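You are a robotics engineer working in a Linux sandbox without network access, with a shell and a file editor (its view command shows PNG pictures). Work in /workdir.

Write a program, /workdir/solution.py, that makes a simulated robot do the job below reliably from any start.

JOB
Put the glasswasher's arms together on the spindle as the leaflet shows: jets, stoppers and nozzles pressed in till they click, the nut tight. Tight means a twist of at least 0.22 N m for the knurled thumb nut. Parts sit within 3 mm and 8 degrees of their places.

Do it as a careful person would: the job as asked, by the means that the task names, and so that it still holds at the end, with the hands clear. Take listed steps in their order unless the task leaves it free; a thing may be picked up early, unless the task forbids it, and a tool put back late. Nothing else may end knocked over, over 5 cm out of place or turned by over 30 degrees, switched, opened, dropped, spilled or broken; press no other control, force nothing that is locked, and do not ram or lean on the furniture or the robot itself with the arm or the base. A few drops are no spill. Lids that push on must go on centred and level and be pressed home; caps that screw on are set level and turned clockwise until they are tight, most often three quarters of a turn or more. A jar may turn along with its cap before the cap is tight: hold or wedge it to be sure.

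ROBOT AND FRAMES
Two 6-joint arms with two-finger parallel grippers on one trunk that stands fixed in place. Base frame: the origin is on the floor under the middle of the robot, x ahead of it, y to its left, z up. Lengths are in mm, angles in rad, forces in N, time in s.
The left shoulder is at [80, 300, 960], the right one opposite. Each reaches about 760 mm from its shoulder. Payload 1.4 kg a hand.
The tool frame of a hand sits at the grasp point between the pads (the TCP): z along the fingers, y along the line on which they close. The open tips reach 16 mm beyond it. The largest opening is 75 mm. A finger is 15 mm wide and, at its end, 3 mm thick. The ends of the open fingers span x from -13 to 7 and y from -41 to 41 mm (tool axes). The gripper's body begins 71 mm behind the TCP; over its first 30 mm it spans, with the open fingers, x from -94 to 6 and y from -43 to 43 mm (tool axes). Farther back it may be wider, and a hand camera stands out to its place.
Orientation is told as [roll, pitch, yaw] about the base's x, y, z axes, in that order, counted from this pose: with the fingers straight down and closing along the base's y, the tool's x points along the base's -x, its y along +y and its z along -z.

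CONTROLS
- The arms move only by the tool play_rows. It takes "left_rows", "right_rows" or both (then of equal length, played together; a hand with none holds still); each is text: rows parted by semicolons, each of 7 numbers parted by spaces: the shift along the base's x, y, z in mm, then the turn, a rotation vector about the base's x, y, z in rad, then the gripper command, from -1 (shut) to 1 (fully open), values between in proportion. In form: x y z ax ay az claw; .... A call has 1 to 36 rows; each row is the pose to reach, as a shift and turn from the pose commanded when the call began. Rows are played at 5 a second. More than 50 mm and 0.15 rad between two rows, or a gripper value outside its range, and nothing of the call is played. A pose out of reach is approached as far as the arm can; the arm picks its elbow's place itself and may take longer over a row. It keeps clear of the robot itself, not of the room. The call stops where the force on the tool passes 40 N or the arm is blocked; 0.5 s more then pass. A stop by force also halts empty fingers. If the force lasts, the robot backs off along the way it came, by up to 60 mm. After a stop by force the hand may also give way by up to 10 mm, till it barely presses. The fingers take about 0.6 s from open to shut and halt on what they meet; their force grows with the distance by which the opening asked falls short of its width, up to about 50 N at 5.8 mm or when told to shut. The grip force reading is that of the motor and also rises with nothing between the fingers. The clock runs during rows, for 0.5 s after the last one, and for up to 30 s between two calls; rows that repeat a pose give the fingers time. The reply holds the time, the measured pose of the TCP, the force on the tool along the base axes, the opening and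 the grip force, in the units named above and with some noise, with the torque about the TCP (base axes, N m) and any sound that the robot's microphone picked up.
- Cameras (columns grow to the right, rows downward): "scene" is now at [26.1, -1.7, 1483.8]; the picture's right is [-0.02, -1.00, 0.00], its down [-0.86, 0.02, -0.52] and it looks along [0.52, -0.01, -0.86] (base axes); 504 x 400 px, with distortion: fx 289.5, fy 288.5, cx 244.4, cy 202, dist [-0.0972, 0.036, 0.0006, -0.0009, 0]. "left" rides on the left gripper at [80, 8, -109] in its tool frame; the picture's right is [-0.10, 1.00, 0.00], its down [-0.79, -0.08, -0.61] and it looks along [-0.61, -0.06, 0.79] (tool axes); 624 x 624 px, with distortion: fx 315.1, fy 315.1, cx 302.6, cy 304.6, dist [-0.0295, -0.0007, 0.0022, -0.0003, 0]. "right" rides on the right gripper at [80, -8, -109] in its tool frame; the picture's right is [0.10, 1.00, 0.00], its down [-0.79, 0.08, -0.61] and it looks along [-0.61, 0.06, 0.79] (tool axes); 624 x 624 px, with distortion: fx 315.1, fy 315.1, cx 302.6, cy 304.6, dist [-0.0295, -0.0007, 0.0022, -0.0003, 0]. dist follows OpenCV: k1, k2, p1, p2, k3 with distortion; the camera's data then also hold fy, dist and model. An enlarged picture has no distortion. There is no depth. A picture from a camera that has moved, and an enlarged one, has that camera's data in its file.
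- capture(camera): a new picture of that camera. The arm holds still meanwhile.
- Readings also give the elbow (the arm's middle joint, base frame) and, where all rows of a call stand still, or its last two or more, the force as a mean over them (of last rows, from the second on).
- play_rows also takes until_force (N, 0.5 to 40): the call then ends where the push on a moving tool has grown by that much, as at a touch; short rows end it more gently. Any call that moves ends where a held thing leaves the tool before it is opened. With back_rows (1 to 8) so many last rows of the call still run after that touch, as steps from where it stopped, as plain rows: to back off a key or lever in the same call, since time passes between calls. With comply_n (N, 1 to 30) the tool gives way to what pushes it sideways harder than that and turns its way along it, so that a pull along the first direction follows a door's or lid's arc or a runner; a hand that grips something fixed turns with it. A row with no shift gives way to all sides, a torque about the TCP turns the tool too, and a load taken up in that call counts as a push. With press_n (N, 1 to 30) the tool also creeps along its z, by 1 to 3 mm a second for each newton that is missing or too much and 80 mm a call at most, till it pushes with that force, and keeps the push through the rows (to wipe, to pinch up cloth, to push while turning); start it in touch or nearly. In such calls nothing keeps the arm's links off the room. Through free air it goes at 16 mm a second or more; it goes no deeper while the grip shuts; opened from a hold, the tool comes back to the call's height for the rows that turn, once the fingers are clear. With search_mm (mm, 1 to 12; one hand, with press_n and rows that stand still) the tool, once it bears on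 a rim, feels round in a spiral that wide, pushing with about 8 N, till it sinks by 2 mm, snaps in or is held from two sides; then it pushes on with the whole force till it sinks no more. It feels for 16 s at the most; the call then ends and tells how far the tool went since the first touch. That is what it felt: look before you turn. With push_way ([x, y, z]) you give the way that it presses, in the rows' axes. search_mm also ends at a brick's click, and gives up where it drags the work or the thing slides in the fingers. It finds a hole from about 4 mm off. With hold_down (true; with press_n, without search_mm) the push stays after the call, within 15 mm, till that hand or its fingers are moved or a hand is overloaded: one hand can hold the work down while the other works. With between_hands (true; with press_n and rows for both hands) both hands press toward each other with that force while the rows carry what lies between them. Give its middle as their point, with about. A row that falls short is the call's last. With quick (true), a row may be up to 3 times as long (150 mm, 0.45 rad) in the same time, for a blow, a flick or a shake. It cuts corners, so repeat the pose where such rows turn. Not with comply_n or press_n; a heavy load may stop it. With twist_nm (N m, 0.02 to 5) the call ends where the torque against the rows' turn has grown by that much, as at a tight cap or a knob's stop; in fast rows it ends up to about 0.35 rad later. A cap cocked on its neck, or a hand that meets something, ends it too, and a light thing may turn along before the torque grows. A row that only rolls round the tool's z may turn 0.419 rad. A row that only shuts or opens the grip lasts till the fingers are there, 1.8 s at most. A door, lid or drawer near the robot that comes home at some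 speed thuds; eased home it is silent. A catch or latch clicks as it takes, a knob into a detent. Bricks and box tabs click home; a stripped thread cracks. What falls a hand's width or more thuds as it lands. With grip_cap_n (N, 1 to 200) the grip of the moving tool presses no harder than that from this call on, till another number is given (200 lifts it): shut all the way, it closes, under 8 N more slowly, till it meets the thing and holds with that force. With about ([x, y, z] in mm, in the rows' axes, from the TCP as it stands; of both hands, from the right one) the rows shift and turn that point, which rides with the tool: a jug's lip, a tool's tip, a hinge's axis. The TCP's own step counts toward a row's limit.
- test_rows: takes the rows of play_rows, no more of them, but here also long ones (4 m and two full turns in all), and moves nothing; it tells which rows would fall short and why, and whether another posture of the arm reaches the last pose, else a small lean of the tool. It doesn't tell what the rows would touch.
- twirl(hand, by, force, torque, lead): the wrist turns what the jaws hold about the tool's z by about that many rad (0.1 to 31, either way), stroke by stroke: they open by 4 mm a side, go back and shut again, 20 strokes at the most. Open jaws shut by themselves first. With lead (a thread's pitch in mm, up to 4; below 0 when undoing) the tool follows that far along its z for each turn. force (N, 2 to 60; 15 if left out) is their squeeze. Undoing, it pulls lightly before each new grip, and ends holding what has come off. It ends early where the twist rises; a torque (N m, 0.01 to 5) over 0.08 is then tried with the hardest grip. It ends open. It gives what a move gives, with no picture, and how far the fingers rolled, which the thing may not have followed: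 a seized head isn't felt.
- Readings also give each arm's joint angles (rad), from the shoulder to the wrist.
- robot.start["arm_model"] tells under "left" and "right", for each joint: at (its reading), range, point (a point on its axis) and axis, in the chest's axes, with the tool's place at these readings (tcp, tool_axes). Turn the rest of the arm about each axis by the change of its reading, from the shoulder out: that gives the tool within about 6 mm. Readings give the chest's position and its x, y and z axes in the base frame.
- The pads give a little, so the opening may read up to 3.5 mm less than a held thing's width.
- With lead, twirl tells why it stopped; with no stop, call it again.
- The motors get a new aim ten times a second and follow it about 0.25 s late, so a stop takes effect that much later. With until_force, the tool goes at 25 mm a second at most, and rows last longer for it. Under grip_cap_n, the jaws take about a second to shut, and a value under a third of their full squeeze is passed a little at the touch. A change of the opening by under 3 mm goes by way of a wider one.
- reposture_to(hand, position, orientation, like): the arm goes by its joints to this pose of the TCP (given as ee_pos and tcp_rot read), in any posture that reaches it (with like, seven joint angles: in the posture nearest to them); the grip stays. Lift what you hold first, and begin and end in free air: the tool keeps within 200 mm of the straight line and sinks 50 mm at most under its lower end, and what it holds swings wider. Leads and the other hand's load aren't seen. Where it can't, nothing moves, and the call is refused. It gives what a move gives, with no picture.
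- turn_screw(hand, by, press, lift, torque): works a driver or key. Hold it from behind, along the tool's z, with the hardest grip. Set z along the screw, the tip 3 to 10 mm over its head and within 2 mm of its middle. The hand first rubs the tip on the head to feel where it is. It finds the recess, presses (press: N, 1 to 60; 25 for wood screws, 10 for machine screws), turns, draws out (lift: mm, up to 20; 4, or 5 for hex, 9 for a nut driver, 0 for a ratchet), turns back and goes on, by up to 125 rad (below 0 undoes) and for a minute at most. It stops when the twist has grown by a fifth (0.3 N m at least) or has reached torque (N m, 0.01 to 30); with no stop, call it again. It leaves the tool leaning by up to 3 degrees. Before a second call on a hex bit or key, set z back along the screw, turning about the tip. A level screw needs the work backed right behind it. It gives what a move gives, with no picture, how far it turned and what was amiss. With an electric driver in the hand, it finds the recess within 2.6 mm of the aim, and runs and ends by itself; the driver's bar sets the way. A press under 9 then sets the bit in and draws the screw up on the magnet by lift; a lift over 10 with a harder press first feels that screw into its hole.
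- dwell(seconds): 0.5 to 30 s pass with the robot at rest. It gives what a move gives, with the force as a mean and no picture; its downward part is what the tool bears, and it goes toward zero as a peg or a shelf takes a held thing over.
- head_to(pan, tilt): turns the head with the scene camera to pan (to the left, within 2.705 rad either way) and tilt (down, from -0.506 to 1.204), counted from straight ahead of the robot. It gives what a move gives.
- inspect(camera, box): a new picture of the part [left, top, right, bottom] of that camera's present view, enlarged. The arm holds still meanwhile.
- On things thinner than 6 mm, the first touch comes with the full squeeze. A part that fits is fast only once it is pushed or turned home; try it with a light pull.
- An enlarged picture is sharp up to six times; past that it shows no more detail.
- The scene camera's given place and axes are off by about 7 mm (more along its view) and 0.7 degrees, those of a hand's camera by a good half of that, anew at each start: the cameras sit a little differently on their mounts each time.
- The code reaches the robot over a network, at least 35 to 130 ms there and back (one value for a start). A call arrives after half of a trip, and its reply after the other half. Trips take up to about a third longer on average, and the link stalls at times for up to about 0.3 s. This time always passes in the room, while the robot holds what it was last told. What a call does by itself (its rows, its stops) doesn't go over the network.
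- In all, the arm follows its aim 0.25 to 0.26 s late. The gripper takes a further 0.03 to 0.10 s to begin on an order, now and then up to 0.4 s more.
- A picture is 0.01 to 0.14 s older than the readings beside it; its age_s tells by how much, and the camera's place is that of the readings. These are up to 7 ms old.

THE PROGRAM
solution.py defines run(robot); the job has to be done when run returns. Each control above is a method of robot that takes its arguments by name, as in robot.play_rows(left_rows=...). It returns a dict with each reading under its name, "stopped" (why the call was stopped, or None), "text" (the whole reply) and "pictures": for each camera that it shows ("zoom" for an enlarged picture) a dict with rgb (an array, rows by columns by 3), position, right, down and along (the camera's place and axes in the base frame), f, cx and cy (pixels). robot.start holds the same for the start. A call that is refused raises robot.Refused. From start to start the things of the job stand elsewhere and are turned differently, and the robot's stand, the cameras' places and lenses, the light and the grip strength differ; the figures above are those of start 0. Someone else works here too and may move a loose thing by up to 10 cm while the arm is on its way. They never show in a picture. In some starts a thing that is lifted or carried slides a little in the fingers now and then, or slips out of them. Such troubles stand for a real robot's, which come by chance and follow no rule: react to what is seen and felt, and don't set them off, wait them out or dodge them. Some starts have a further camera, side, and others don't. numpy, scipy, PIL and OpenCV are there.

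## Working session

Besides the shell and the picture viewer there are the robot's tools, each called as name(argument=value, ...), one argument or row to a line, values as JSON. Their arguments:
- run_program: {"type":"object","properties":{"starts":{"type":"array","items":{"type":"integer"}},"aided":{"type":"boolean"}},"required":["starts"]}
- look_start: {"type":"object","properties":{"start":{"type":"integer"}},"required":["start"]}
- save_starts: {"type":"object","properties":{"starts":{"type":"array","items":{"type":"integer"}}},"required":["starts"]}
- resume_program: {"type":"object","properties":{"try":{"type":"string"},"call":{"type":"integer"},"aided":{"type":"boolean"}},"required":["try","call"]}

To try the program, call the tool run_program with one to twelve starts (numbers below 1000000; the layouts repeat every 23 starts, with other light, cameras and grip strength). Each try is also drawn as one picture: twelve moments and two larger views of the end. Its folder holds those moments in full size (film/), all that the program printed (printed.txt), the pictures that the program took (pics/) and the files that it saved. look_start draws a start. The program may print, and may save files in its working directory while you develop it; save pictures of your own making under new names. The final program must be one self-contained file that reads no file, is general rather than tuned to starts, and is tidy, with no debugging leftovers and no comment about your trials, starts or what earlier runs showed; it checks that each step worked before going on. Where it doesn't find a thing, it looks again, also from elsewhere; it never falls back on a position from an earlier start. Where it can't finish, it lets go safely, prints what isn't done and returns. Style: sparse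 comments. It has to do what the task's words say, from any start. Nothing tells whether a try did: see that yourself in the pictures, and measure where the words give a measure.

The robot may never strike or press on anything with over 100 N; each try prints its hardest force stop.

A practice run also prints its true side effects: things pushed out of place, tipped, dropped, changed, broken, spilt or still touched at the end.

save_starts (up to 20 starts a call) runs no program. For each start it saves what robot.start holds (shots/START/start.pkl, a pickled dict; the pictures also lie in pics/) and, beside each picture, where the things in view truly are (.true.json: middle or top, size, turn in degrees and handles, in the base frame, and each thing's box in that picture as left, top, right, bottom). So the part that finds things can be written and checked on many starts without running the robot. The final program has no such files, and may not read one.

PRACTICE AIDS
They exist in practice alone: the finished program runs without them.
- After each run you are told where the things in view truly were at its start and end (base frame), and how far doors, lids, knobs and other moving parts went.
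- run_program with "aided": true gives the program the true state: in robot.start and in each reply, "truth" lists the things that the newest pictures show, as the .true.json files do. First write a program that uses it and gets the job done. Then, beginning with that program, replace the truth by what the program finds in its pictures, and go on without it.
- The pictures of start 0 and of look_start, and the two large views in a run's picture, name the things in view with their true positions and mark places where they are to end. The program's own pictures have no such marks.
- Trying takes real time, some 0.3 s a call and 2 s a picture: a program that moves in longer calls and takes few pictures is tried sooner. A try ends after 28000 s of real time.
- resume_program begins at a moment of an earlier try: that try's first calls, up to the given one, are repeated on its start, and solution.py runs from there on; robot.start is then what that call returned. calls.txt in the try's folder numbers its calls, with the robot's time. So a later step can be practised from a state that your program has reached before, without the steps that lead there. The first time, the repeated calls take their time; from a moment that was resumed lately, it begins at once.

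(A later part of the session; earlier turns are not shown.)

```bash
cd /workdir; cat src/a_geometry.py src/b_kinematics.py src/c_shapes.py src/d_models.py
```

```text
"""Assembles the glasswasher's wash and rinse arms on their spindle.

The hand cameras survey the table and calibrate both arms. Each part is then
measured closely, gripped, measured again in the hand, fitted and checked.
Lengths are in mm and angles in rad.
"""
from copy import copy
from functools import cached_property, lru_cache

import cv2
import numpy as np
from scipy import ndimage, sparse
from scipy.sparse.csgraph import connected_components
from scipy.spatial import ConvexHull
from scipy.spatial.transform import Rotation

DEG = np.pi / 180
UP = np.array([0., 0., 1.])
TOOL_DOWN = np.diag([-1., 1., -1.])
TABLE = 740.  # the calibration shifts the frame until the table top lies here
SIDES = {"right": -1, "left": 1}
JOINTS = [0, 1, 3, 4, 5, 6]


class Trouble(Exception):
    """A step did not work out."""


class Missing(Trouble):
    """A thing is not where it was thought to be."""


def vec(*values):
    return np.array(values, float)


def norm(v):
    return np.linalg.norm(v, axis=-1)


def unit(v):
    return v / np.maximum(norm(v), 1e-12)[..., None]


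def wrap(angle, period=2 * np.pi):
    return (angle + period / 2) % period - period / 2


def skew(v):
    x, y, z = np.moveaxis(np.asarray(v, float), -1, 0)
    o = 0 * x
    return np.stack([o, -z, y, z, o, -x, -y, x, o], -1).reshape(x.shape + (3, 3))


def turn(v):
    return cv2.Rodrigues(np.asarray(v, float))[0]


def turn_of(matrix):
    return Rotation.from_matrix(matrix).as_rotvec()


def nearest_rotation(matrix):
    u, _, vt = np.linalg.svd(matrix)
    return u @ vt


def frame(rotation=None, position=(0, 0, 0)):
    pose = np.eye(4)
    if rotation is not None:
        pose[:3, :3] = rotation
    pose[:3, 3] = position
    return pose


def level(position, yaw=0.):
    return frame(turn(yaw * UP), position)


def yaw_of(pose):
    return np.arctan2(pose[1, 0], pose[0, 0])


def inverse(pose):
    return frame(pose[:3, :3].T, -pose[:3, 3] @ pose[:3, :3])


def apply(pose, points):
    return np.asarray(points, float) @ pose[:3, :3].T + pose[:3, 3]


def moved(pose, shift=(0, 0, 0), rotation=(0, 0, 0)):
    return frame(turn(rotation) @ pose[:3, :3], pose[:3, 3] + shift)


def gap(pose, origin):
    """Shift and rotation vector that lead from origin to pose."""
    return np.r_[pose[:3, 3] - origin[:3, 3], turn_of(pose[:3, :3] @ origin[:3, :3].T)]


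def tool_axes(heading, lean):
    """Fingers close level; with lean > 0 they point forward along the heading."""
    return turn(heading * UP) @ turn([0, -lean, 0]) @ TOOL_DOWN


def tip_onto(a, b):
    """Smallest rotation that takes direction a to b."""
    axis = np.cross(a, b)
    if norm(axis) < 1e-9:
        return np.eye(3) if a @ b > 0 else turn(np.pi * unit(np.cross(a, [.6, .8, .1])))
    return turn(unit(axis) * np.arctan2(norm(axis), a @ b))


def tilt_of(pose):
    return np.arccos(np.clip(pose[2, 2], -1, 1))


class Picture:
    """A hand camera's picture; pose is the best estimate of the camera's true pose."""

    blocked = None  # a mask of the pixels whose edges are to be ignored

    def __init__(self, data, side, joints, play, opening):
        self.rgb = np.asarray(data["rgb"], np.uint8)
        self.side, self.joints, self.play, self.opening = side, joints, play, opening
        self.f = data["f"]
        self.matrix = np.array([[self.f, 0, data["cx"]], [0, data.get("fy", self.f), data["cy"]], [0, 0, 1.]])
        self.dist = np.array(data.get("dist", np.zeros(5)), float)
        axes = nearest_rotation(np.c_[data["right"], data["down"], data["along"]])
        self.read = frame(axes, data["position"])
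        self.pose = self.read.copy()
        self.tool = None
        self.size = vec(self.rgb.shape[1], self.rgb.shape[0])

    @property
    def eye(self):
        return self.pose[:3, 3]

    def local(self, points):
        return (np.asarray(points, float) - self.eye) @ self.pose[:3, :3]

    def project(self, points):
        p = self.local(points)
        depth = np.maximum(p[..., 2], 1.)
        x, y = np.clip(p[..., 0] / depth, -2, 2), np.clip(p[..., 1] / depth, -2, 2)
        if self.dist.any():
            k1, k2, p1, p2, k3 = self.dist
            r2 = x * x + y * y
            s = 1 + r2 * (k1 + r2 * (k2 + r2 * k3))
            x, y = (x * s + 2 * p1 * x * y + p2 * (r2 + 2 * x * x),
                    y * s + 2 * p2 * x * y + p1 * (r2 + 2 * y * y))
        k = self.matrix
        return np.stack([x * k[0, 0] + k[0, 2], y * k[1, 1] + k[1, 2]], -1)

    def normalise(self, pixels):
        pixels = np.asarray(pixels, float).reshape(-1, 1, 2)
        return cv2.undistortPoints(pixels, self.matrix, self.dist).reshape(-1, 2)

    def rays(self, pixels):
        xy = self.normalise(pixels)
        return unit(np.c_[xy, np.ones(len(xy))]) @ self.pose[:3, :3].T

    def shows(self, pixels, margin=2):
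        return ((pixels >= margin) & (pixels <= self.size - 1 - margin)).all(-1)


def sample(image, pixels):
    pixels = np.asarray(pixels, np.float32)
    flat = pixels.reshape(-1, pixels.shape[-2], 2)
    values = cv2.remap(image, flat, None, cv2.INTER_LINEAR, borderMode=cv2.BORDER_REPLICATE)
    return values.reshape(pixels.shape[:-1] + image.shape[2:])


class Chain:
    """An arm's kinematics as the motors tell it, and a fitted model of the true arm."""

    HOME = vec(0, 0, np.pi / 2, np.pi / 2, np.pi / 2, 0)
    # Errors: a shift and turn before each joint, the camera's mount, sag, and each joint's play.
    MEAN = np.r_[0, 0, 0, 0, -.85 * DEG, 0, 0, 0, 0, 0, .3 * DEG, 0, np.zeros(30),
                 vec(.03, .01, .48, .9) * DEG, vec(-.17, -.05, -.01, -.05, -.09, -.08) * DEG]
    SPREAD = np.r_[(np.array([[10, 5, 3, .15, .45, .35], [.4, .3, .5, .1, .45, .1], [.4, .3, .5, .1, .4, .1],
                              [.6, .3, .4, .1, 2.6, .1], [.3, .3, .4, 1.5, .1, .1], [.3, .3, .5, .5, .1, 2.9],
                              [2.8, 2.8, 2.6, .3, .3, .3]]) * [1, 1, 1, DEG, DEG, DEG]).ravel(),
                   vec(.02, .02, .15, .25) * DEG, np.full(6, .03 * DEG)]

    def __init__(self, model, chest):
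        self.at = np.array(model["at"])[JOINTS]
        self.limits = np.array(model["range"])[JOINTS]
        self.points = np.array(model["point"])[JOINTS] + chest
        self.axes = unit(np.array(model["axis"])[JOINTS])
        self.tool = frame(nearest_rotation(np.array(model["tool_axes"]).T), np.array(model["tcp"]) + chest)
        self.tool, self.axes, self.points = self.walk(self.HOME)[:3]
        self.at = self.HOME
        self.shoulder = self.points[0]
        self.errors = self.MEAN.copy()
        self.grip = np.eye(4)  # the fingers' true frame within the flange's tool frame

    def walk(self, q, links=None):
        rotation, shift = np.eye(3), np.zeros(3)
        axes, points, frames = [], [], []
        for j in range(6):
            p = self.points[j]
            frames.append(rotation)
            if links is not None:
                step = turn(links[j, 3:])
                shift = shift + rotation @ (links[j, :3] + p - step @ p)
                rotation = rotation @ step
            axes.append(rotation @ self.axes[j])
            points.append(rotation @ p + shift)
            step = turn(self.axes[j] * (q[j] - self.at[j]))
            shift = shift + rotation @ (p - step @ p)
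            rotation = rotation @ step
        return frame(rotation, shift) @ self.tool, np.array(axes), np.array(points), frames

    def forward(self, q):
        return self.walk(q)[0]

    def weight_moments(self, q):
        tool, axes, p, _ = self.walk(q)
        masses = [(1, 1.4, (p[1] + p[2]) / 2), (2, 1.1, (p[2] + p[3]) / 2), (4, .8, (p[3] + p[5]) / 2),
                  (5, .9, apply(tool, [-44, 0, -110]))]
        moments = np.zeros(6)
        for last, mass, centre in masses:
            lever = centre - p[:last + 1]
            moments[:last + 1] += mass * 9.81e-3 * (axes[:last + 1, 1] * lever[:, 0] - axes[:last + 1, 0] * lever[:, 1])
        return moments[1:5]

    def true_walk(self, q, play):
        bent = q + self.errors[46:] * play
        bent[1:5] += self.errors[42:46] * self.weight_moments(q)
        return self.walk(bent, self.errors[:36].reshape(6, 6))

    def true_tool(self, q, play=0.):
        return self.true_walk(q, play)[0] @ self.grip

    def true_camera(self, picture):
        """The camera's true pose and its derivatives by the errors."""
        q = picture.joints
        tool, axes, points, frames = self.true_walk(q, picture.play)
        mount = inverse(self.forward(q)) @ picture.read
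        pose = tool @ moved(mount, self.errors[36:39], self.errors[39:42])
        blocks = []
        for axes_j, origin in zip(frames + [tool[:3, :3]], [*points, pose[:3, 3]]):
            blocks.append(np.block([[axes_j, skew(origin - pose[:3, 3]) @ axes_j], [np.zeros((3, 3)), axes_j]]))
        by_joint = np.c_[np.cross(axes, pose[:3, 3] - points), axes].T
        blocks += [by_joint[:, 1:5] * self.weight_moments(q), by_joint * picture.play]
        return pose, np.hstack(blocks)

    def place(self, picture):
        picture.pose = self.true_camera(picture)[0]
        picture.tool = self.true_tool(picture.joints, picture.play)

    def rebase(self, change):
        """Carries the whole true arm along with a change of the world's frame."""
        pivot = self.points[0]
        self.errors[:3] = apply(change, pivot + self.errors[:3]) - pivot
        self.errors[3:6] = turn_of(change[:3, :3] @ turn(self.errors[3:6]))

    def angles(self, pose):
        """Closed-form angles of the elbow-up posture for an ideal arm, or None."""
        p = self.points
        offset = apply(inverse(self.tool), [p[5, 0], p[5, 1], p[4, 2]])
        wrist = apply(pose, offset) - self.shoulder
        bearing = np.arctan2(wrist[1], wrist[0])
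        axes = turn(-bearing * UP) @ pose[:3, :3]
        pitch = np.arctan2(axes[0, 2], -axes[2, 2])
        drop = p[3, 2] - p[4, 2]
        u = norm(wrist[:2]) - drop * np.sin(pitch) - (p[1, 0] - p[0, 0])
        v = wrist[2] + drop * np.cos(pitch) - (p[1, 2] - p[0, 2])
        upper, fore = norm(p[2] - p[1]), norm(p[3] - p[2])
        bend = (u * u + v * v - upper ** 2 - fore ** 2) / (2 * upper * fore)
        if abs(bend) > 1.06:
            return None
        bend = np.arccos(np.clip(bend, -1, 1))
        shoulder = np.arctan2(u, v) - np.arctan2(fore * np.sin(bend), upper + fore * np.cos(bend))
        elbow = bend + np.arcsin((p[3, 2] - p[2, 2]) / fore)
        across = np.arcsin(np.clip(axes[1, 2], -1, 1))
        rest = turn([-across, 0, 0]) @ turn([0, pitch, 0]) @ axes
        signs = np.sign(self.axes.sum(1))
        return vec(bearing * signs[0], shoulder, elbow, np.pi - pitch - shoulder - elbow,
                   np.pi / 2 + across * signs[4], np.arctan2(-rest[0, 1], rest[1, 1]) * signs[5])

    def solve(self, pose, forward=None):
        """Angles at which the given forward map, by default the motors' own, yields the pose."""
        forward = forward or self.forward
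        aim = pose
        for _ in range(8):
            q = self.angles(aim)
            if q is None:
                return None
            miss = inverse(forward(q)) @ pose
            if norm(miss[:3, 3]) < .03 and np.trace(miss) > 4 - 1e-7:
                return q
            aim = aim @ miss
        return q if norm(miss[:3, 3]) < .5 else None

    def room(self, q):
        """Least distance of any joint from its end or from the stretched elbow."""
        return min((q - self.limits[:, 0]).min(), (self.limits[:, 1] - q).min(), q[2] - .45)

    def reach(self, pose, margin=.04):
        """Motor angles that bring the true tool to the pose, or None."""
        q = self.angles(pose)
        if q is None or self.room(q) < -.3:
            return None
        q = self.solve(pose, self.true_tool)
        return q if q is not None and self.room(q) >= margin else None


class Solid:
    """A convex piece of a thing, with the circles on it that show as edges."""

    def __init__(self, points, colour, rims=()):
        self.points, self.colour, self.rims, self.fine_rims = np.asarray(points, float), colour, list(rims), []
        self.planes = np.unique(ConvexHull(self.points).equations.round(5), axis=0)
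        self.low, self.high = self.points.min(0), self.points.max(0)
        self.centre = (self.low + self.high) / 2
        self.radius = norm(self.points - self.centre).max()
        self.round = False

    def crossing(self, eye, points):
        """Where each ray from the eye enters the solid (1 at the point itself); inf for a miss."""
        rays = points - eye
        entry = np.full(len(points), np.inf)
        reach = rays @ (self.centre - eye)
        near = (norm(self.centre - eye) ** 2 - self.radius ** 2) * (rays * rays).sum(1) < reach * reach
        if near.any():
            slope = rays[near] @ self.planes[:, :3].T
            t = -(self.planes[:, :3] @ eye + self.planes[:, 3]) / np.where(np.abs(slope) < 1e-9, 1e-9, slope)
            first, last = np.where(slope < 0, t, -np.inf).max(1), np.where(slope >= 0, t, np.inf).min(1)
            entry[near] = np.where((first < last) & (last > 0), first, np.inf)
        return entry

    def distance(self, points):
        """Each point's distance from the box or upright cylinder round the solid; negative inside."""
        off, half = points - self.centre, (self.high - self.low) / 2
        if self.round:
            off, half = np.c_[np.hypot(off[:, 0], off[:, 1]), off[:, 2]], half[1:]
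        beyond = np.abs(off) - half
        return norm(np.maximum(beyond, 0)) + np.minimum(beyond.max(1), 0)

    def skin(self, spacing):
        """Points all over the surface."""
        points = []
        for a, b, c in self.points[ConvexHull(self.points).simplices]:
            count = int(max(norm(a - b), norm(b - c), norm(c - a)) / spacing * 1.5) + 1
            u, v = np.array([(i, j) for i in range(count + 1) for j in range(count + 1 - i)]).T / count
            points.append(a + u[:, None] * (b - a) + v[:, None] * (c - a))
        points = np.vstack(points)
        points = points[np.argsort(-norm(points - self.centre))]
        return points[np.unique(np.floor(points / spacing), axis=0, return_index=True)[1]]


def circle(radius, z, x=0., y=0., count=40):
    angles = np.arange(count) * 2 * np.pi / count
    return np.c_[x + radius * np.cos(angles), y + radius * np.sin(angles), np.full(count, z)]


def lathe(profile, colour, x=0., y=0., rims=()):
    """A solid of revolution from (radius, height) pairs; rims are such pairs too."""
    solid = Solid(np.vstack([circle(r, z, x, y) for r, z in profile]), colour, [(r, z, x, y) for r, z in rims])
    solid.round = True
    return solid


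def disc(radius, low, high, colour, x=0., bore=None, chamfer=1.4, bevel=.6):
    profile = [(radius - bevel, low), (radius, low + bevel), (radius, high - bevel), (radius - bevel, high)]
    solid = lathe(profile, colour, x, rims=[(bore, high - chamfer)] if bore else [])
    if bore:
        solid.fine_rims = [(bore + chamfer, high, x, 0), (radius - bevel / 2, high - bevel / 2, x, 0)]
    return solid


def box(xs, ys, zs, colour):
    return Solid([(x, y, z) for x in xs for y in ys for z in zs], colour)


def bar(corners, low, high, bevel, colour):
    """A prism with bevelled edges; corners outline a quarter of it."""
    levels = [(low, bevel), (low + bevel, 0), (high - bevel, 0), (high, bevel)]
    return Solid([((x - cut) * i, (y - cut) * j, z) for x, y in corners for i in (-1, 1) for j in (-1, 1)
                  for z, cut in levels], colour)


@lru_cache(64)
def gripper_at(opening):
    waist = [(6, 0, -10.5), (6, 8.1, -10.5), (-24, 0, -10.5), (-32, 5.5, -10.5)]
    tip = [(6, 0, 16), (6, 2.8, 16.4), (-5.3, 0, 16), (-9, 2.8, 15.5), (-18, 0, 1), *waist]
    blade = [(6, 0, -52), (6, 25, -52), (-50, 0, -52), (-94, 22, -52), (-62, 12, -32), *waist]
    root = [(x, y, z) for x in (-94, 6) for y in (3, 26) for z in (-50, -69)]
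    solids = [Solid((np.array(piece) + [0, opening / 2, 0]) * [1, side, 1], "black")
              for piece in (tip, blade, root) for side in (-1, 1)]
    camera = box((-12, 12), (-20, 20), (-12, 12), None).points @ turn([0, 37.7 * DEG, 0]) + [87, 0, -118.5]
    return solids + [box((-94, 7), (-43, 43), (-61, -88), None), box((-94, -70), (-43, 43), (-88, -110), None),
                     lathe([(30, -88), (30, -185)], None, x=-44), box((-20, 85), (-12, 12), (-116, -129), None),
                     Solid(camera, None)]


def gripper(opening):
    """The gripper's pieces in the tool frame: fingertips, blades, roots, body, and last the camera."""
    return gripper_at(round(opening * 5) / 5)


@lru_cache(1)
def gripper_skin():
    """Points on the shut gripper, the way each moves as it opens, and the berth each is given."""
    pieces = zip(gripper(0), [2.5] * 2 + [7] * 2 + [11] * 7, [-1, 1] * 3 + [0] * 5)
    skins = [(solid.skin(spacing), way) for solid, spacing, way in pieces]
    points = np.vstack([skin for skin, _ in skins])
    ways = np.concatenate([np.full(len(skin), way) for skin, way in skins])
    return points, ways[:, None] * vec(0, .5, 0), np.clip((4 - points[:, 2]) / 15, 0, 4)


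class Kind:
    """A kind of thing. Its frame stands on its foot; a long thing lies along x."""

    def __init__(self, name, colour, solids, count=1, waist=None, stem=0., sockets=()):
        self.name, self.colour, self.solids, self.count = name, colour, solids, count
        self.waist, self.stem, self.sockets = waist, stem, sockets  # waist: the heights fit to be gripped
        points = np.vstack([solid.points for solid in solids])
        self.height, self.radius = points[:, 2].max(), norm(points[:, :2]).max()
        self.centre, self.half = (points.max(0) + points.min(0)) / 2, np.ptp(points, axis=0) / 2
        self.round = self.radius < 20

    @cached_property
    def skin(self):
        return np.vstack([solid.skin(4 if self.round else 7) for solid in self.solids])


def plug(name, colour, count, stem, shoulder, profile):
    peg = lathe([(stem - .7, 0), (stem, .7), (stem, shoulder + .4)], colour)
    body = lathe([(profile[0][0] - .6, shoulder), (profile[0][0], shoulder + .6), *profile], colour)
    return Kind(name, colour, [peg, body], count, (shoulder + .6, profile[0][1]), shoulder)


def wash_arm():
    sockets = [(side * x, 26.) for x in (50, 83, 116, 149) for side in (-1, 1)]
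    rings = [disc(11.2, 17.4, z, "grey", x, 6.7) if abs(x) > 140 else disc(9.4, 17.4, z, "grey", x, 4.95)
             for x, z in sockets]
    return Kind("wash arm", "grey", [bar([(139, 17), (167, 12)], 0, 18, 1.2, "grey"),
                                     disc(22, 0, 22, "grey", bore=6.6), *rings], waist=(1, 17), sockets=sockets)


def rinse_arm():
    sockets = [(side * x, 23.) for x in (60.5, 116) for side in (-1, 1)]
    rings = [disc(7, 15.4, z, "", x, 4) for x, z in sockets]
    return Kind("rinse arm", "grey", [bar([(135, 6.7)], 2, 16, 1, ""), disc(17, 0, 18, "", bore=6.7), *rings],
                waist=(3, 15), sockets=sockets)


def stand():
    solids = [bar([(30, 150)], 0, 5, 1.5, "grey"), bar([(115, 30)], 0, 5, 1.5, "grey"), disc(22, 4, 19.5, ""),
              lathe([(6, 19), (6, 110.5)], ""), lathe([(4.95, 110), (4.95, 128), (3.8, 130)], "")]
    for order, at, half, seat in (([1, 0, 2], 133, 22.7, 30.5), ([0, 1, 2], 88, 12.75, 85.8)):
        horn = [(half, seat), (half - 4.8, seat), (half - 4.8, seat + 5.5), (half - 1.5, seat + 11), (half, seat + 11)]
        block = [(y, z) for y in (-half, half) for z in (5, seat)]
        for outline in (block, horn, [(-y, z) for y, z in horn]):
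            solids += [Solid(np.array([(side * at + x, y, z) for x in (-4.8, 4.8) for y, z in outline])[:, order], "black")
                       for side in (-1, 1)]
    bolts = [lathe([(5, 4), (5, 8)], None, x, y) for x, y in ((55, 0), (-55, 0), (0, 70), (0, -70))]
    return Kind("stand", "grey", solids + bolts)


BLUE = plug("blue jet", "blue", 4, 4.7, 6.6, [(8, 17), (5, 21.1)])
YELLOW = plug("yellow jet", "yellow", 2, 4.7, 6.6, [(8, 17), (5, 21.1)])
NOZZLE = plug("nozzle", "red", 4, 3.65, 6, [(7, 16.2), (3.6, 21)])
STOPPER = plug("stopper", "black", 2, 6.45, 7, [(10.45, 17.2), (9, 18.8)])
BUSH = Kind("bush", "white", [disc(16, 0, 12, "white", bore=6.5)], 2, (.6, 11.4))
SLEEVE = Kind("sleeve", "green", [disc(12.5, 0, 30, "green", bore=6.5)], 1, (.6, 29.4))
NUT = Kind("nut", "grey", [lathe([(17.3, 5), (17.3, 18)], "", rims=[(5.3, 18), (17.2, 18)]),
                           lathe([(9, 0), (9, 5.2)], None)], 1, (5, 18))
WASH, RINSE, STAND = wash_arm(), rinse_arm(), stand()
RACK = Kind("rack", "white", [box((-80, 80), (-100, 100), (1.5, 20), "grey")])
LEAFLET = Kind("leaflet", "white", [box((0, 4), (-212, 212), (0, 300), "grey")])
LEAFLET_LEAN = frame(turn([0, 30 * DEG, 0]))
PLATFORM = Kind("platform", None, [box((-300, 175), (-440, 440), (0, 865), None)])
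SPINDLE_TOP = 130.
```

resume_program(
  try="025_start0",
  call=242,
)

```text
start 0: the program ran to its end; ended at 622 s after 61 calls; force stops 0; side effects: arm nut is still touched; picture: runs/026_start0/film.png
truly, at the start (base frame, mm): plastic wash arm middle [500.0, 148.0, 753.0], turned 8.0 degrees; spacer sleeve middle [442.0, 440.0, 755.0], turned -74.0 degrees; steel rinse arm middle [630.0, 358.0, 751.0], turned 77.0 degrees; bearing bush middle [511.0, 372.0, 746.0], turned -94.0 degrees; bearing bush middle [513.0, 267.0, 746.0], turned 79.0 degrees; knurled thumb nut middle [637.0, -158.0, 749.0], turned -1.0 degrees; yellow wash jet middle [621.0, -502.0, 751.0], turned -176.0 degrees; blue wash jet middle [364.0, -14.0, 751.0], turned -28.0 degrees; blue wash jet middle [359.0, -335.0, 751.0], turned 13.0 degrees; blue wash jet middle [500.0, -256.0, 751.0], turned -88.0 degrees; blue wash jet middle [386.0, -474.0, 751.0], turned 69.0 degrees; yellow wash jet middle [639.0, -398.0, 751.0], turned -26.0 degrees; end stopper middle [456.0, -219.0, 749.0], turned 151.0 degrees; end stopper middle [482.0, -534.0, 749.0], turned 93.0 degrees; red rinse nozzle middle [381.0, -75.0, 751.0], turned -131.0 degrees; red rinse nozzle middle [340.0, -251.0, 751.0], turned -149.0 degrees
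truly, at the end (base frame, mm): plastic wash arm middle [544.0, -50.0, 785.0], turned 90.0 degrees; spacer sleeve middle [545.0, -50.0, 809.0], turned -119.0 degrees; steel rinse arm middle [545.0, -50.0, 836.0], turned 0.0 degrees; bearing bush middle [545.0, -50.0, 848.0], turned -138.0 degrees; bearing bush middle [545.0, -50.0, 766.0], turned 47.0 degrees; knurled thumb nut middle [544.0, -50.0, 890.0], turned 14.0 degrees; blue wash jet middle [544.0, -100.0, 801.0], turned -44.0 degrees; blue wash jet middle [359.0, -335.0, 751.0], turned 13.0 degrees; blue wash jet middle [500.0, -256.0, 751.0], turned -88.0 degrees; blue wash jet middle [544.0, 0.0, 801.0], turned 116.0 degrees; end stopper middle [456.0, -219.0, 749.0], turned 151.0 degrees; end stopper middle [544.0, -199.0, 800.0], turned 137.0 degrees; red rinse nozzle middle [381.0, -75.0, 751.0], turned -131.0 degrees; red rinse nozzle middle [340.0, -251.0, 751.0], turned -149.0 degrees; red rinse nozzle middle [415.0, -298.0, 751.0], turned 124.0 degrees; leaflet middle [794.0, -73.0, 873.0], turned -91.0 degrees
```

```bash
cd /workdir; cat src/e_edges.py src/f_calibration.py src/g_arm.py
```

```text
def smooth_step(values, low, high):
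    return np.clip((values - low) / (high - low), 0, 1)


def likeness(rgb, colour, white):
    """How much each pixel looks like the named colour, from 0 to 1."""
    r, g, b = np.moveaxis((rgb + np.float32(6)) / white, -1, 0)
    top, low = np.maximum(np.maximum(r, g), b), np.minimum(np.minimum(r, g), b)
    if colour == "blue":
        return smooth_step(b / r, 1.25, 1.7)
    if colour == "red":
        return smooth_step(r / np.maximum(g, b), 1.75, 2.3) * smooth_step(g / b, 1.7, 1.35)
    if colour == "yellow":
        return smooth_step(g / b, 1.45, 1.95) * smooth_step(r / g, 1.95, 1.6)
    if colour == "green":
        return smooth_step(g / np.maximum(r, b), 1.08, 1.3)
    if colour == "black":
        return smooth_step(r / b, 1.26, 1.1) * smooth_step(top / low, 1.5, 1.3) * smooth_step(top, 1.75, 1.3)
    if colour == "white":
        return smooth_step(top / low, 1.3, 1.15) * smooth_step(low, 1.5, 2.1)
    return smooth_step(r / g, 1.19, 1.1) * smooth_step(top / low, 1.55, 1.35) * smooth_step(low, .8, 1.15)


def resample(corners, pixels, spacing):
    """Even samples along a closed polygon: points in space and their directions."""
    lengths = norm(np.roll(pixels, -1, 0) - pixels) + 1e-6
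    ends = np.cumsum(lengths)
    count = int(np.clip(ends[-1] / spacing, 12, 400))
    along = (np.arange(count) + .5) * ends[-1] / count
    index = np.searchsorted(ends, along)
    steps = (np.roll(corners, -1, 0) - corners)[index]
    return corners[index] + steps * (1 - (ends[index] - along) / lengths[index])[:, None], unit(steps)


def outline(picture, solids, pose, hidden_by=(), spacing=5.):
    """The edges that a thing shows: points and directions in its own frame, and their colours."""
    eye = apply(inverse(pose), picture.eye)
    found = []
    for solid in solids:
        local = picture.local(apply(pose, solid.points))
        if local[:, 2].min() < 15 or solid.colour is None:
            continue
        flat = (local[:, :2] / local[:, 2:] * picture.f).astype(np.float32)
        hull = cv2.convexHull(flat, returnPoints=False).ravel()
        curves = [(solid.points[hull], flat[hull], solid.colour)]
        for r, z, x, y in solid.rims + solid.fine_rims * (picture.f > 600):
            if eye[2] - z > 5:
                ring = circle(r, z, x, y)
                curves.append((ring, picture.project(apply(pose, ring)), ""))
        for number, (corners, pixels, colour) in enumerate(curves):
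            points, ways = resample(corners, pixels, spacing)
            pixels = picture.project(apply(pose, points))
            keep = picture.shows(pixels, 6)
            if picture.blocked is not None:
                keep &= sample(picture.blocked, pixels[None])[0] == 0
            if number == 1 and picture.f > 600:  # the near side of a bore lies behind its lip
                rays = unit(eye - points)
                keep &= (rays * unit((points - solid.centre) * [1, 1, 0])).sum(1) < rays[:, 2]
            for other in solids:
                if other is not solid and keep.any():
                    keep &= other.crossing(eye, points) > (1e9 if other.colour == colour else 1.002)
            found.append((points[keep], ways[keep], np.full(keep.sum(), colour, object)))
    if not found:
        return np.zeros((0, 3)), np.zeros((0, 3)), np.zeros(0, object)
    points, ways, colours = map(np.concatenate, zip(*found))
    keep = in_sight(picture, apply(pose, points), hidden_by)
    return points[keep], ways[keep], colours[keep]


def in_sight(picture, points, hidden_by):
    keep = np.ones(len(points), bool)
    for solids, pose in hidden_by:
        back = inverse(pose)
        eye, local = apply(back, picture.eye), apply(back, points)
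        for solid in solids:
            keep &= solid.crossing(eye, local) > 1
    return keep


def find_edges(picture, points, ways, colours, reach):
    """Looks across each edge for the likeliest step: its pixel, the normal and its strength."""
    pixels = picture.project(points)
    along = unit(picture.project(points + .2 * ways) - pixels)
    normals = np.c_[along[:, 1], -along[:, 0]]
    step = max(.5, reach / 20)
    offsets = np.arange(-reach - 8 * step, reach + 8.1 * step, step)
    lines = pixels[:, None] + offsets[:, None] * normals[:, None]
    profile = np.mean([sample(picture.rgb, lines + k * along[:, None]) for k in (-1.5, 0, 1.5)], 0, np.float32)
    slope = ndimage.gaussian_filter1d(profile, max(.8 / step, 1.), axis=1, order=1)
    strength = norm(slope) / step
    weight = np.sqrt(strength / (profile.mean(-1) + 30))
    for colour in set(colours) - {""}:
        rows = colours == colour
        inside = ndimage.uniform_filter1d(likeness(profile[rows], colour, picture.white), 3, axis=1)
        weight[rows] *= .15 + np.maximum(np.roll(inside, 4, 1) - np.roll(inside, -4, 1), 0)
    if picture.blocked is not None:
        weight *= sample(picture.blocked, lines) == 0
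    peak = (strength >= np.roll(strength, 1, 1)) & (strength > np.roll(strength, -1, 1)) & (np.abs(offsets) <= reach)
    score = weight * peak * np.exp(-.5 * (offsets / reach) ** 2)
    best = np.clip(score.argmax(1), 1, len(offsets) - 2)
    rows = np.arange(len(best))
    a, b, c = (strength[rows, best + k] for k in (-1, 0, 1))
    shift = offsets[best] + step * np.clip(.5 * (a - c) / np.minimum(a - 2 * b + c, -1e-6), -.5, .5)
    return pixels + shift[:, None] * normals, normals, smooth_step(score[rows, best], .03, .16)


def fit_pose(views, solids, pose, spread, reaches, pivot=(0, 0, 0), prior=None):
    """Fits a thing's pose to its edges in several pictures.

    views holds (picture, what hides it) pairs, spread the prior's deviations (shift of the pivot, then
    turn), and reaches the search widths in mm. Returns the pose, the share of its edges that are seen
    where they belong, and the covariance.
    """
    prior = pose if prior is None else prior
    spread = np.asarray(spread, float)
    stiffness = np.linalg.inv(spread) if spread.ndim == 2 else np.diag(spread ** -2.)
    hinge = frame(position=pivot)
    share, hessian = 0., stiffness
    for reach in reaches:
        edges = []
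        for picture, hidden_by in views:
            scale = picture.f / max(picture.local(apply(pose, pivot))[2], 60)
            points, ways, colours = outline(picture, solids, pose, hidden_by)
            if len(points) > 5:
                width = max(reach * scale, 2.)
                found = find_edges(picture, apply(pose, points), ways @ pose[:3, :3].T, colours, width)
                edges.append((picture, points, width, max(1., .3 * scale), *found))
        if not edges:
            return pose, 0., np.linalg.inv(stiffness)
        for softness in (.6, .35, .25, .2):
            centre = apply(pose, pivot)
            hessian, gradient = stiffness.copy(), stiffness @ gap(pose @ hinge, prior @ hinge)
            good = total = 0
            for picture, points, width, near, pixels, normals, strength in edges:
                world = apply(pose, points)
                local = picture.local(world)
                miss = ((picture.project(world) - pixels) * normals).sum(1)
                slope = np.c_[normals, -(normals * local[:, :2]).sum(1) / local[:, 2]] * (picture.f / local[:, 2:])
                slope = slope @ picture.pose[:3, :3].T
                jacobian = np.c_[slope, np.cross(world - centre, slope)]
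                weight = strength / (1 + (miss / max(softness * width, .6 * near)) ** 2) ** 2
                weight /= (.5 * near) ** 2 * (4 + len(points) / 25)
                hessian += jacobian.T * weight @ jacobian
                gradient += jacobian.T @ (weight * miss)
                good, total = good + strength @ np.exp(-.8 * (miss / near) ** 2), total + len(points)
            step = -np.linalg.solve(hessian, gradient)
            pose = moved(pose @ hinge, step[:3], step[3:]) @ inverse(hinge)
            share = good / total
    return pose, share, np.linalg.inv(hessian)


def close_fit(views, solids, pose, spread, pivot):
    """Fits a pose in close-ups: from the expected one and, unless that fits well, from others round it."""
    spread = np.diag(spread) if np.ndim(spread) == 1 else spread
    covariance, hinge = spread @ spread.T, frame(position=pivot)
    lever = max(norm(solid.points - pivot).max() for solid in solids)
    best = fit_pose(views, solids, pose, covariance, (1.2, .8, .6), pivot)[:2]
    offsets = sorted(spread.T, key=lambda offset: -norm(offset[:3]) - lever * norm(offset[3:]))[:4]
    for offset in [np.zeros(6)] + [sign * offset for offset in offsets for sign in (-2, 2)]:
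        if best[1] > .82:
            break
        start = moved(pose @ hinge, offset[:3], offset[3:]) @ inverse(hinge)
        found = fit_pose(views, solids, start, covariance, (2.5, 1.4, .8, .6), pivot, pose)[:2]
        if found[1] > best[1] + .04:
            best = found
    return best


def covered(picture, things=(), grow=5):
    """Mask of the pixels that the gripper, or one of these (solids, pose) pairs, may cover."""
    mask = np.zeros(picture.rgb.shape[:2], np.uint8)
    for solids, pose in [(gripper(picture.opening)[:-2], picture.tool), *things]:
        for solid in solids:
            points = apply(pose, solid.points)
            points = points[picture.local(points)[:, 2] > 5]
            if len(points):
                cv2.fillConvexPoly(mask, cv2.convexHull(picture.project(points).round().astype(np.int32)), 1)
    return cv2.dilate(mask, np.ones((2 * grow + 1,) * 2, np.uint8))


def gripper_grey(picture):
    """The gripper's colour, which serves as the reference for neutral grey and for brightness."""
    patch = [(x, side * (picture.opening / 2 + y), z) for side in (-1, 1)
             for x, y, z in ((5, 9, -35), (5, 12, -45), (5, 18, -45), (5, 14, -40))]
    return np.median(sample(picture.rgb, picture.project(apply(picture.tool, patch))[None])[0], 0) + np.float32(6)


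def fit_fingers(chain, pictures):
    """Finds where the fingers truly are from the one thing that all of a hand's pictures share."""
    still = copy(pictures[0])
    still.rgb = np.median([picture.rgb for picture in pictures], 0).astype(np.uint8)
    still.white = gripper_grey(still)
    cover = [([box((-150, 30), (-80, 80), (-44, -95), None)], still.tool)]
    tool, share, _ = fit_pose([(still, cover)], gripper(still.opening)[:4], still.tool,
                              vec(3, 3, 3, .005, .005, .005), (6, 4, 2, 1, .7))
    if share > .4:
        chain.grip = chain.grip @ inverse(still.tool) @ tool
    return share


def keypoints(picture):
    sift = cv2.SIFT_create(1500, contrastThreshold=.015, enable_precise_upscale=True)
    free = 1 - covered(picture, grow=16)
    points, descriptors = sift.detectAndCompute(cv2.cvtColor(picture.rgb, cv2.COLOR_RGB2GRAY), free)
    small = [k for k, point in enumerate(points) if point.size < 14]
    if len(small) < 2:
        return np.zeros((0, 2)), np.zeros((0, 128), np.float32)
    descriptors = descriptors[small]
    return np.array([points[k].pt for k in small]), np.sqrt(descriptors / descriptors.sum(1, keepdims=True))


def match_keypoints(pictures):
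    """All keypoints (picture, pixel) and the index pairs of those that look alike."""
    features = [keypoints(picture) for picture in pictures]
    first = np.cumsum([0] + [len(f[0]) for f in features])
    pairs = []
    for i, (_, one) in enumerate(features):
        for j, (_, other) in enumerate(features[:i]):
            if not len(one) or not len(other):
                continue
            alike = one @ other.T
            rows, best = np.arange(len(one)), alike.argmax(1)
            top, mutual = alike[rows, best], alike.argmax(0)[best] == rows
            alike[rows, best] = 0
            good = mutual & (1 - top < .66 * (1 - alike.max(1)))
            pairs.append(np.c_[first[i] + rows[good], first[j] + best[good]])
    owners = np.repeat(np.arange(len(pictures)), np.diff(first))
    return owners, np.vstack([p.normalise(f[0]) for p, f in zip(pictures, features) if len(f[0])]), np.vstack(pairs)


class Calibration:
    """Adjusts both arms' errors, and a small deviation of each picture, to what the pictures show."""

    DEVIATION = vec(.5, .5, .5, .09 * DEG, .09 * DEG, .09 * DEG)

    def __init__(self, chains, pictures):
        self.chains, self.pictures = chains, pictures
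        self.count = len(Chain.MEAN)
        self.mean = np.r_[Chain.MEAN, Chain.MEAN, np.zeros(6 * len(pictures))]
        spread = np.r_[Chain.SPREAD, Chain.SPREAD, np.tile(self.DEVIATION, len(pictures))]
        covariance = np.diag(spread ** 2)
        heights = [2, self.count + 2]
        covariance[np.ix_(heights, heights)] += 15 ** 2
        self.stiffness = np.linalg.inv(covariance)
        self.state = self.mean.copy()
        self.owners, self.seen, self.pairs = match_keypoints(pictures)
        self.update()

    def update(self):
        n = self.count
        self.slopes = np.c_[np.zeros((6 * len(self.pictures), 2 * n)), np.eye(6 * len(self.pictures))]
        for k, (side, chain) in enumerate(self.chains.items()):
            chain.errors = self.state[k * n:k * n + n]
            for i, picture in enumerate(self.pictures):
                if picture.side == side:
                    pose, self.slopes[6 * i:6 * i + 6, k * n:k * n + n] = chain.true_camera(picture)
                    own = self.state[2 * n + 6 * i:2 * n + 6 * i + 6]
                    picture.pose = moved(pose, own[:3], own[3:])
                    picture.tool = picture.pose @ inverse(pose) @ chain.true_tool(picture.joints, picture.play)
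        self.poses = np.array([picture.pose for picture in self.pictures])

    def step(self, hessian, gradient):
        total = self.slopes.T @ hessian @ self.slopes + self.stiffness
        change = -np.linalg.solve(total, self.slopes.T @ gradient + self.stiffness @ (self.state - self.mean))
        self.state = self.state + change
        self.update()
        return self.slopes @ change

    def rays(self, owners, seen):
        return unit(np.einsum("nij,nj->ni", self.poses[owners, :3, :3], np.c_[seen, np.ones(len(seen))]))

    def pair_misses(self):
        """By what angle the two rays of each pair miss each other, and its derivatives."""
        a, b = self.owners[self.pairs.T]
        u, v = self.rays(self.owners, self.seen)[self.pairs.T]
        base = self.poses[b, :3, 3] - self.poses[a, :3, 3]
        normal = np.cross(u, v)
        by_u, by_v = np.cross(u, np.cross(v, base)), np.cross(v, np.cross(base, u))
        scale = np.sqrt(norm(by_u) ** 2 + norm(by_v) ** 2) + 1e-6
        miss = (normal * base).sum(1) / scale
        by_base = normal / scale[:, None] - (miss / norm(base) ** 2)[:, None] * base
        ahead = ((np.cross(base, v) * normal).sum(1) > 0) & ((np.cross(base, u) * normal).sum(1) > 0)
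        return miss, np.c_[-by_base, by_u / scale[:, None], by_base, by_v / scale[:, None]], ahead

    def align_pairs(self):
        columns = (6 * self.owners[self.pairs][:, :, None] + np.arange(6)).ravel()
        for tolerance in (.06, .04, .03, .02, .014, .01, .007, .005, .003, .002, .0015):
            miss, slopes, ahead = self.pair_misses()
            root = ahead / (1 + (miss / tolerance) ** 2) / max(.002, 1.5 * tolerance)
            jacobian = sparse.csr_matrix(((slopes * root[:, None]).ravel(), columns, np.arange(0, slopes.size + 1, 12)),
                                         (len(miss), 6 * len(self.pictures)))
            self.step((jacobian.T @ jacobian).toarray(), jacobian.T @ (miss * root))

    def tracks(self):
        miss, _, ahead = self.pair_misses()
        pairs = self.pairs[ahead & (np.abs(miss) < .003)]
        graph = sparse.coo_matrix((np.ones(len(pairs)), pairs.T), (len(self.owners),) * 2)
        labels = connected_components(graph, directed=False)[1]
        keys, counts = np.unique(labels * 1000 + self.owners, return_counts=True)
        keep = (np.bincount(labels)[labels] >= 2) & ~np.isin(labels, keys[counts > 1] // 1000)
        return self.owners[keep], np.unique(labels[keep], return_inverse=True)[1], self.seen[keep]

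    def adjust(self):
        """Bundle adjustment."""
        owners, ids, seen = self.tracks()
        points = meeting_points(self.poses[owners, :3, 3], self.rays(owners, seen), ids)
        rows = np.arange(0, 2 * len(ids) + 1)
        for tolerance in (3, 2, 1.2, .8, .6, .5, .5):
            axes, lever = self.poses[owners, :3, :3], points[ids] - self.poses[owners, :3, 3]
            local = np.einsum("nji,nj->ni", axes, lever)
            depth = np.maximum(local[:, 2:], 30)
            miss = 315 * (local[:, :2] / depth - seen)
            root = (local[:, 2] > 60) / (1 + (norm(miss) / (2 * tolerance)) ** 2) / .4
            slope = np.concatenate([np.broadcast_to(np.eye(2), (len(ids), 2, 2)), -(local[:, :2] / depth)[..., None]], 2)
            slope = slope @ axes.transpose(0, 2, 1) * (315 * root / depth[:, 0])[:, None, None]
            miss = (miss * root[:, None]).ravel()
            by_camera = sparse.csr_matrix((np.concatenate([-slope, slope @ skew(lever)], 2).ravel(),
                                           np.repeat(6 * owners[:, None] + np.arange(6), 2, 0).ravel(), 6 * rows),
                                          (len(miss), 6 * len(self.pictures)))
            by_point = sparse.csr_matrix((slope.ravel(), np.repeat(3 * ids[:, None] + np.arange(3), 2, 0).ravel(), 3 * rows))
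            blocks = np.tile(1e-5 * np.eye(3), (len(points), 1, 1))
            np.add.at(blocks, ids, slope.transpose(0, 2, 1) @ slope)
            pull = by_point.T @ miss
            loose = sparse.bsr_matrix((np.linalg.inv(blocks), np.arange(len(points)), np.arange(len(points) + 1)))
            link = by_camera.T @ by_point
            change = self.step((by_camera.T @ by_camera - link @ loose @ link.T).toarray(),
                               by_camera.T @ miss - link @ (loose @ pull))
            points -= (loose @ (pull + link.T @ change)).reshape(-1, 3)


def meeting_points(origins, rays, ids):
    across = np.eye(3) - rays[:, :, None] * rays[:, None]
    left, right = np.tile(1e-9 * np.eye(3), (ids.max() + 1, 1, 1)), np.zeros((ids.max() + 1, 3, 1))
    np.add.at(left, ids, across)
    np.add.at(right, ids, across @ origins[..., None])
    return np.linalg.solve(left, right)[..., 0]


class Arm:
    """Moves one arm. Each motor trails its command by a lag of friction, and each link its motor by some play."""

    STIFFNESS = vec(80, 80, 80, 10, 10, 10)  # N m per rad
    BAND = vec(6, 22, 15, 14, 10, 11) / 1000

    def __init__(self, robot, side):
        self.robot, self.side = robot, side
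        self.chain = Chain(robot.start["arm_model"][side], np.array(robot.start["chest position"]))
        self.ahead, self.behind = self.BAND.copy(), -self.BAND  # the lags, which are learnt on the way
        self.motors = np.array(robot.start[side + "_joint angles"])[JOINTS]
        self.claw, self.play, self.bend, self.lost = 1., np.zeros(6), 0., False
        self.read(robot.start)
        self.aim = self.motors

    @property
    def slack(self):
        return np.maximum(-self.chain.errors[46:], 1e-5)

    @property
    def q(self):
        return self.motors - self.slack * self.play

    @property
    def pose(self):
        return self.chain.true_tool(self.q)

    def pass_through(self, motors):
        self.play = np.clip(self.play + (motors - self.motors) / self.slack, -1, 1)
        self.motors = motors

    def read(self, reply):
        roll, pitch, yaw = reply[self.side + "_tcp_rot"]
        axes = turn(yaw * UP) @ turn([0, pitch, 0]) @ turn([roll, 0, 0]) @ TOOL_DOWN
        joints = np.array(reply[self.side + "_joint angles"])[JOINTS]
        finer = self.chain.solve(frame(axes, reply[self.side + "_ee_pos"]))
        self.pass_through(joints if finer is None or np.abs(finer - joints).max() > .05 else finer)
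        self.opening = reply[self.side + "_opening"]
        self.force = np.array(reply.get(self.side + "_mean force", reply[self.side + "_ft_force"]))
        self.torque = np.array(reply[self.side + "_torque"])
        self.heard = str(reply.get("heard", ""))
        self.reply = reply

    def wait(self, seconds):
        self.read(self.robot.dwell(seconds=seconds))

    def send(self, aims, claw=None, **options):
        """Plays commanded joint angles as rows; tells why the call was stopped, if it was."""
        self.claw = self.claw if claw is None else claw
        for first in range(0, len(aims), 36):
            origin = self.chain.forward(self.aim)
            rows = [[*gap(self.chain.forward(aim), origin), self.claw] for aim in aims[first:first + 36]]
            text = "; ".join(" ".join(f"{value:.5f}" for value in row) for row in rows)
            self.read(self.robot.play_rows(**{self.side + "_rows": text}, **options))
            self.aim = aims[first + len(rows) - 1]
            self.lost |= any("out of reach" in key for key in self.reply)
            if self.reply["stopped"]:
                self.aim, self.bend, self.lost = self.motors, 0., True
                break
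        return self.reply["stopped"]

    def resync(self):
        """After a stop the command is no longer known; this sets it anew, in free air."""
        if self.lost:
            pose = self.chain.forward(self.motors)
            angles = Rotation.from_matrix(pose[:3, :3] @ TOOL_DOWN).as_euler("xyz")
            try:
                self.robot.reposture_to(hand=self.side, position=pose[:3, 3].tolist(), orientation=angles.tolist(),
                                        like=np.insert(self.motors, 2, 0).tolist())
                self.aim, self.lost = self.motors, False
                self.wait(.5)
            except self.robot.Refused:
                pass

    def rows_to(self, start, end, step):
        """Even joint steps in which the tool goes no farther than step."""
        count = int(np.abs(end - start)[:3].max() / .12) + 1
        while True:
            path = np.linspace(start, end, count + 1)
            poses = [self.chain.forward(q) for q in path]
            worst = max(max(norm(g[:3]) / step, norm(g[3:]) / .14) for g in map(gap, poses[1:], poses))
            if worst <= 1:
                return list(path[1:])
            count = max(count + 1, int(count * worst))

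    def follow(self, path, step=45., rest=2, pause=False, free=True, bend=0., **options):
        """Takes the links through these angles, each led by its lag, and eases out. A joint that stays is unloaded."""
        aims, start, last, way = [self.aim], self.motors, self.q, np.zeros(6)
        for q in path:
            moves = np.abs(q - last) > .0007
            if pause and not moves.any() and q is not path[-1]:
                continue
            way, last = np.where(moves, np.sign(q - last), way), np.where(moves, q, last)
            lead = np.select([way > 0, way < 0], [self.ahead, self.behind], (self.ahead + self.behind) / 2)
            if len(aims) == 1 and step < 45:
                aims += self.rows_to(self.aim, start + .85 * lead + self.bend, 45.)
            elif pause and len(aims) > 1:
                aims += [aims[-1]]
            motors = np.where(way, last + self.slack * way, start)
            aims += self.rows_to(aims[-1], motors + lead + bend, step)
            if q is not path[-1]:
                self.pass_through(motors)
        aims[-1:] = [aims[-1] + share * (aims[-2] - aims[-1]) for share in (.4, .1, 0)]
        self.bend = bend
        stopped = self.send(aims[1:] + aims[-1:] * rest, **options)
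        lag = self.aim - self.motors - bend
        LAGS.append((self.side, start, self.motors, way, lag, step, free, self.ahead.copy(), self.behind.copy()))  #dev
        if free and not self.lost:
            slid = (np.abs(self.motors - start) > .003) | (way * lag > way * lead)
            learn = .4 * slid * (way * lag > 0) * (np.abs(lag) < 3 * self.BAND)
            self.ahead += learn * (way > 0) * (lag - self.ahead)
            self.behind += learn * (way < 0) * (lag - self.behind)
        return stopped

    def jacobian(self, point, q=None):
        _, axes, points, _ = self.chain.true_walk(self.q if q is None else q, 0.)
        return np.c_[np.cross(axes, point - points), axes].T

    def near_angles(self, goal, point):
        """Angles that bring a point of the tool to its place at the goal and spare the wrist small changes."""
        q = self.chain.reach(goal, -.02)
        if q is None:
            raise Trouble("out of reach")
        spared = (np.abs(q - self.q) < .012) & (np.arange(6) >= 4)
        q = np.where(spared, self.q, q)
        miss = apply(goal, point) - apply(self.chain.true_tool(q), point)
        q[:3] += np.linalg.solve(self.jacobian(apply(goal, point), q)[:3, :3], miss)
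        return q

    def nudge(self, goal, point=(0, 0, 0), step=3., **options):
        return self.follow([self.near_angles(goal, point)], step, **options)

    def swing(self, place, q=None):
        """How a place on the tool moves with the base, the shoulder and the wrist's pitch."""
        return self.jacobian(place, q)[:3, [0, 1, 3]]

    def line_up(self, point, target, within, tries=6):
        """Trims base and wrist till a swing of the shoulder alone would take a point of the tool to the target."""
        for left in range(tries, -1, -1):
            place = apply(self.pose, point)
            slopes = self.swing(place)
            change = np.linalg.solve(slopes, target - place)
            misses = np.abs(change) * norm(np.cross(slopes.T, unit(slopes[:, 1])))
            note("    line_up", misses * np.sign(change), "height", place[2] - target[2])  #dev
            if misses.max() < within * (1.5 - left / tries / 2) or not left:
                return misses.max()
            change *= misses > .6 * within
            height = (place + slopes @ change - target)[2]
            change[1] = (5 - height) / slopes[2, 1] * (height < 2.5)
            self.follow([self.q + np.insert(change, [2, 3, 3], 0)], 6., 1)

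    def swing_by(self, point, rise, **options):
        """Raises or lowers a point of the tool with the shoulder alone."""
        self.follow([self.q + np.eye(6)[1] * rise / self.swing(apply(self.pose, point))[2, 1]], 5., 1, **options)

    def give(self, point):
        """How far a point of the tool yields to an upward push, in mm a newton."""
        return (self.jacobian(apply(self.pose, point))[2] ** 2 / self.STIFFNESS).sum() / 1000

    def push(self, goal, point, force):
        """Bears down on a point with a force, bending each joint just as far as that takes."""
        q = self.near_angles(goal, point)
        bend = self.jacobian(apply(goal, point), q)[2] * -force / 1000 / self.STIFFNESS
        return self.follow([q], 12., free=False, bend=bend)

    def relax(self):
        """Takes the command back to where the joints are, so that the tool presses no more."""
        self.follow([self.q], 20., 1, free=False)

    def line(self, end, start=None, step=15.):
        """Joint angles along a straight line of the true tool."""
        start = self.pose if start is None else start
        whole = gap(end, start)
        count = int(max(norm(whole[:3]) / step, norm(whole[3:]) / .1)) + 1
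        path = [self.chain.reach(moved(start, *np.split(whole * k / count, 2)), -.02) for k in range(1, count + 1)]
        if any(q is None for q in path):
            raise Trouble("out of reach")
        return path

    def glide(self, end, step=20., **options):
        return self.follow(self.line(end, step=step), step, **options)

    def set_opening(self, opening, **options):
        self.send([self.aim] * 2, float(np.clip(opening / 37.5 - 1, -1, 1)), **options)

    def look(self, window=None):
        """A picture of the hand camera, or of a window of its view."""
        if window is None:
            data = self.robot.capture(camera=self.side)["pictures"][self.side]
        else:
            data = self.robot.inspect(camera=self.side, box=window)["pictures"]["zoom"]
        picture = Picture(data, self.side, self.motors, self.play, self.opening)
        self.chain.place(picture)
        return picture
```

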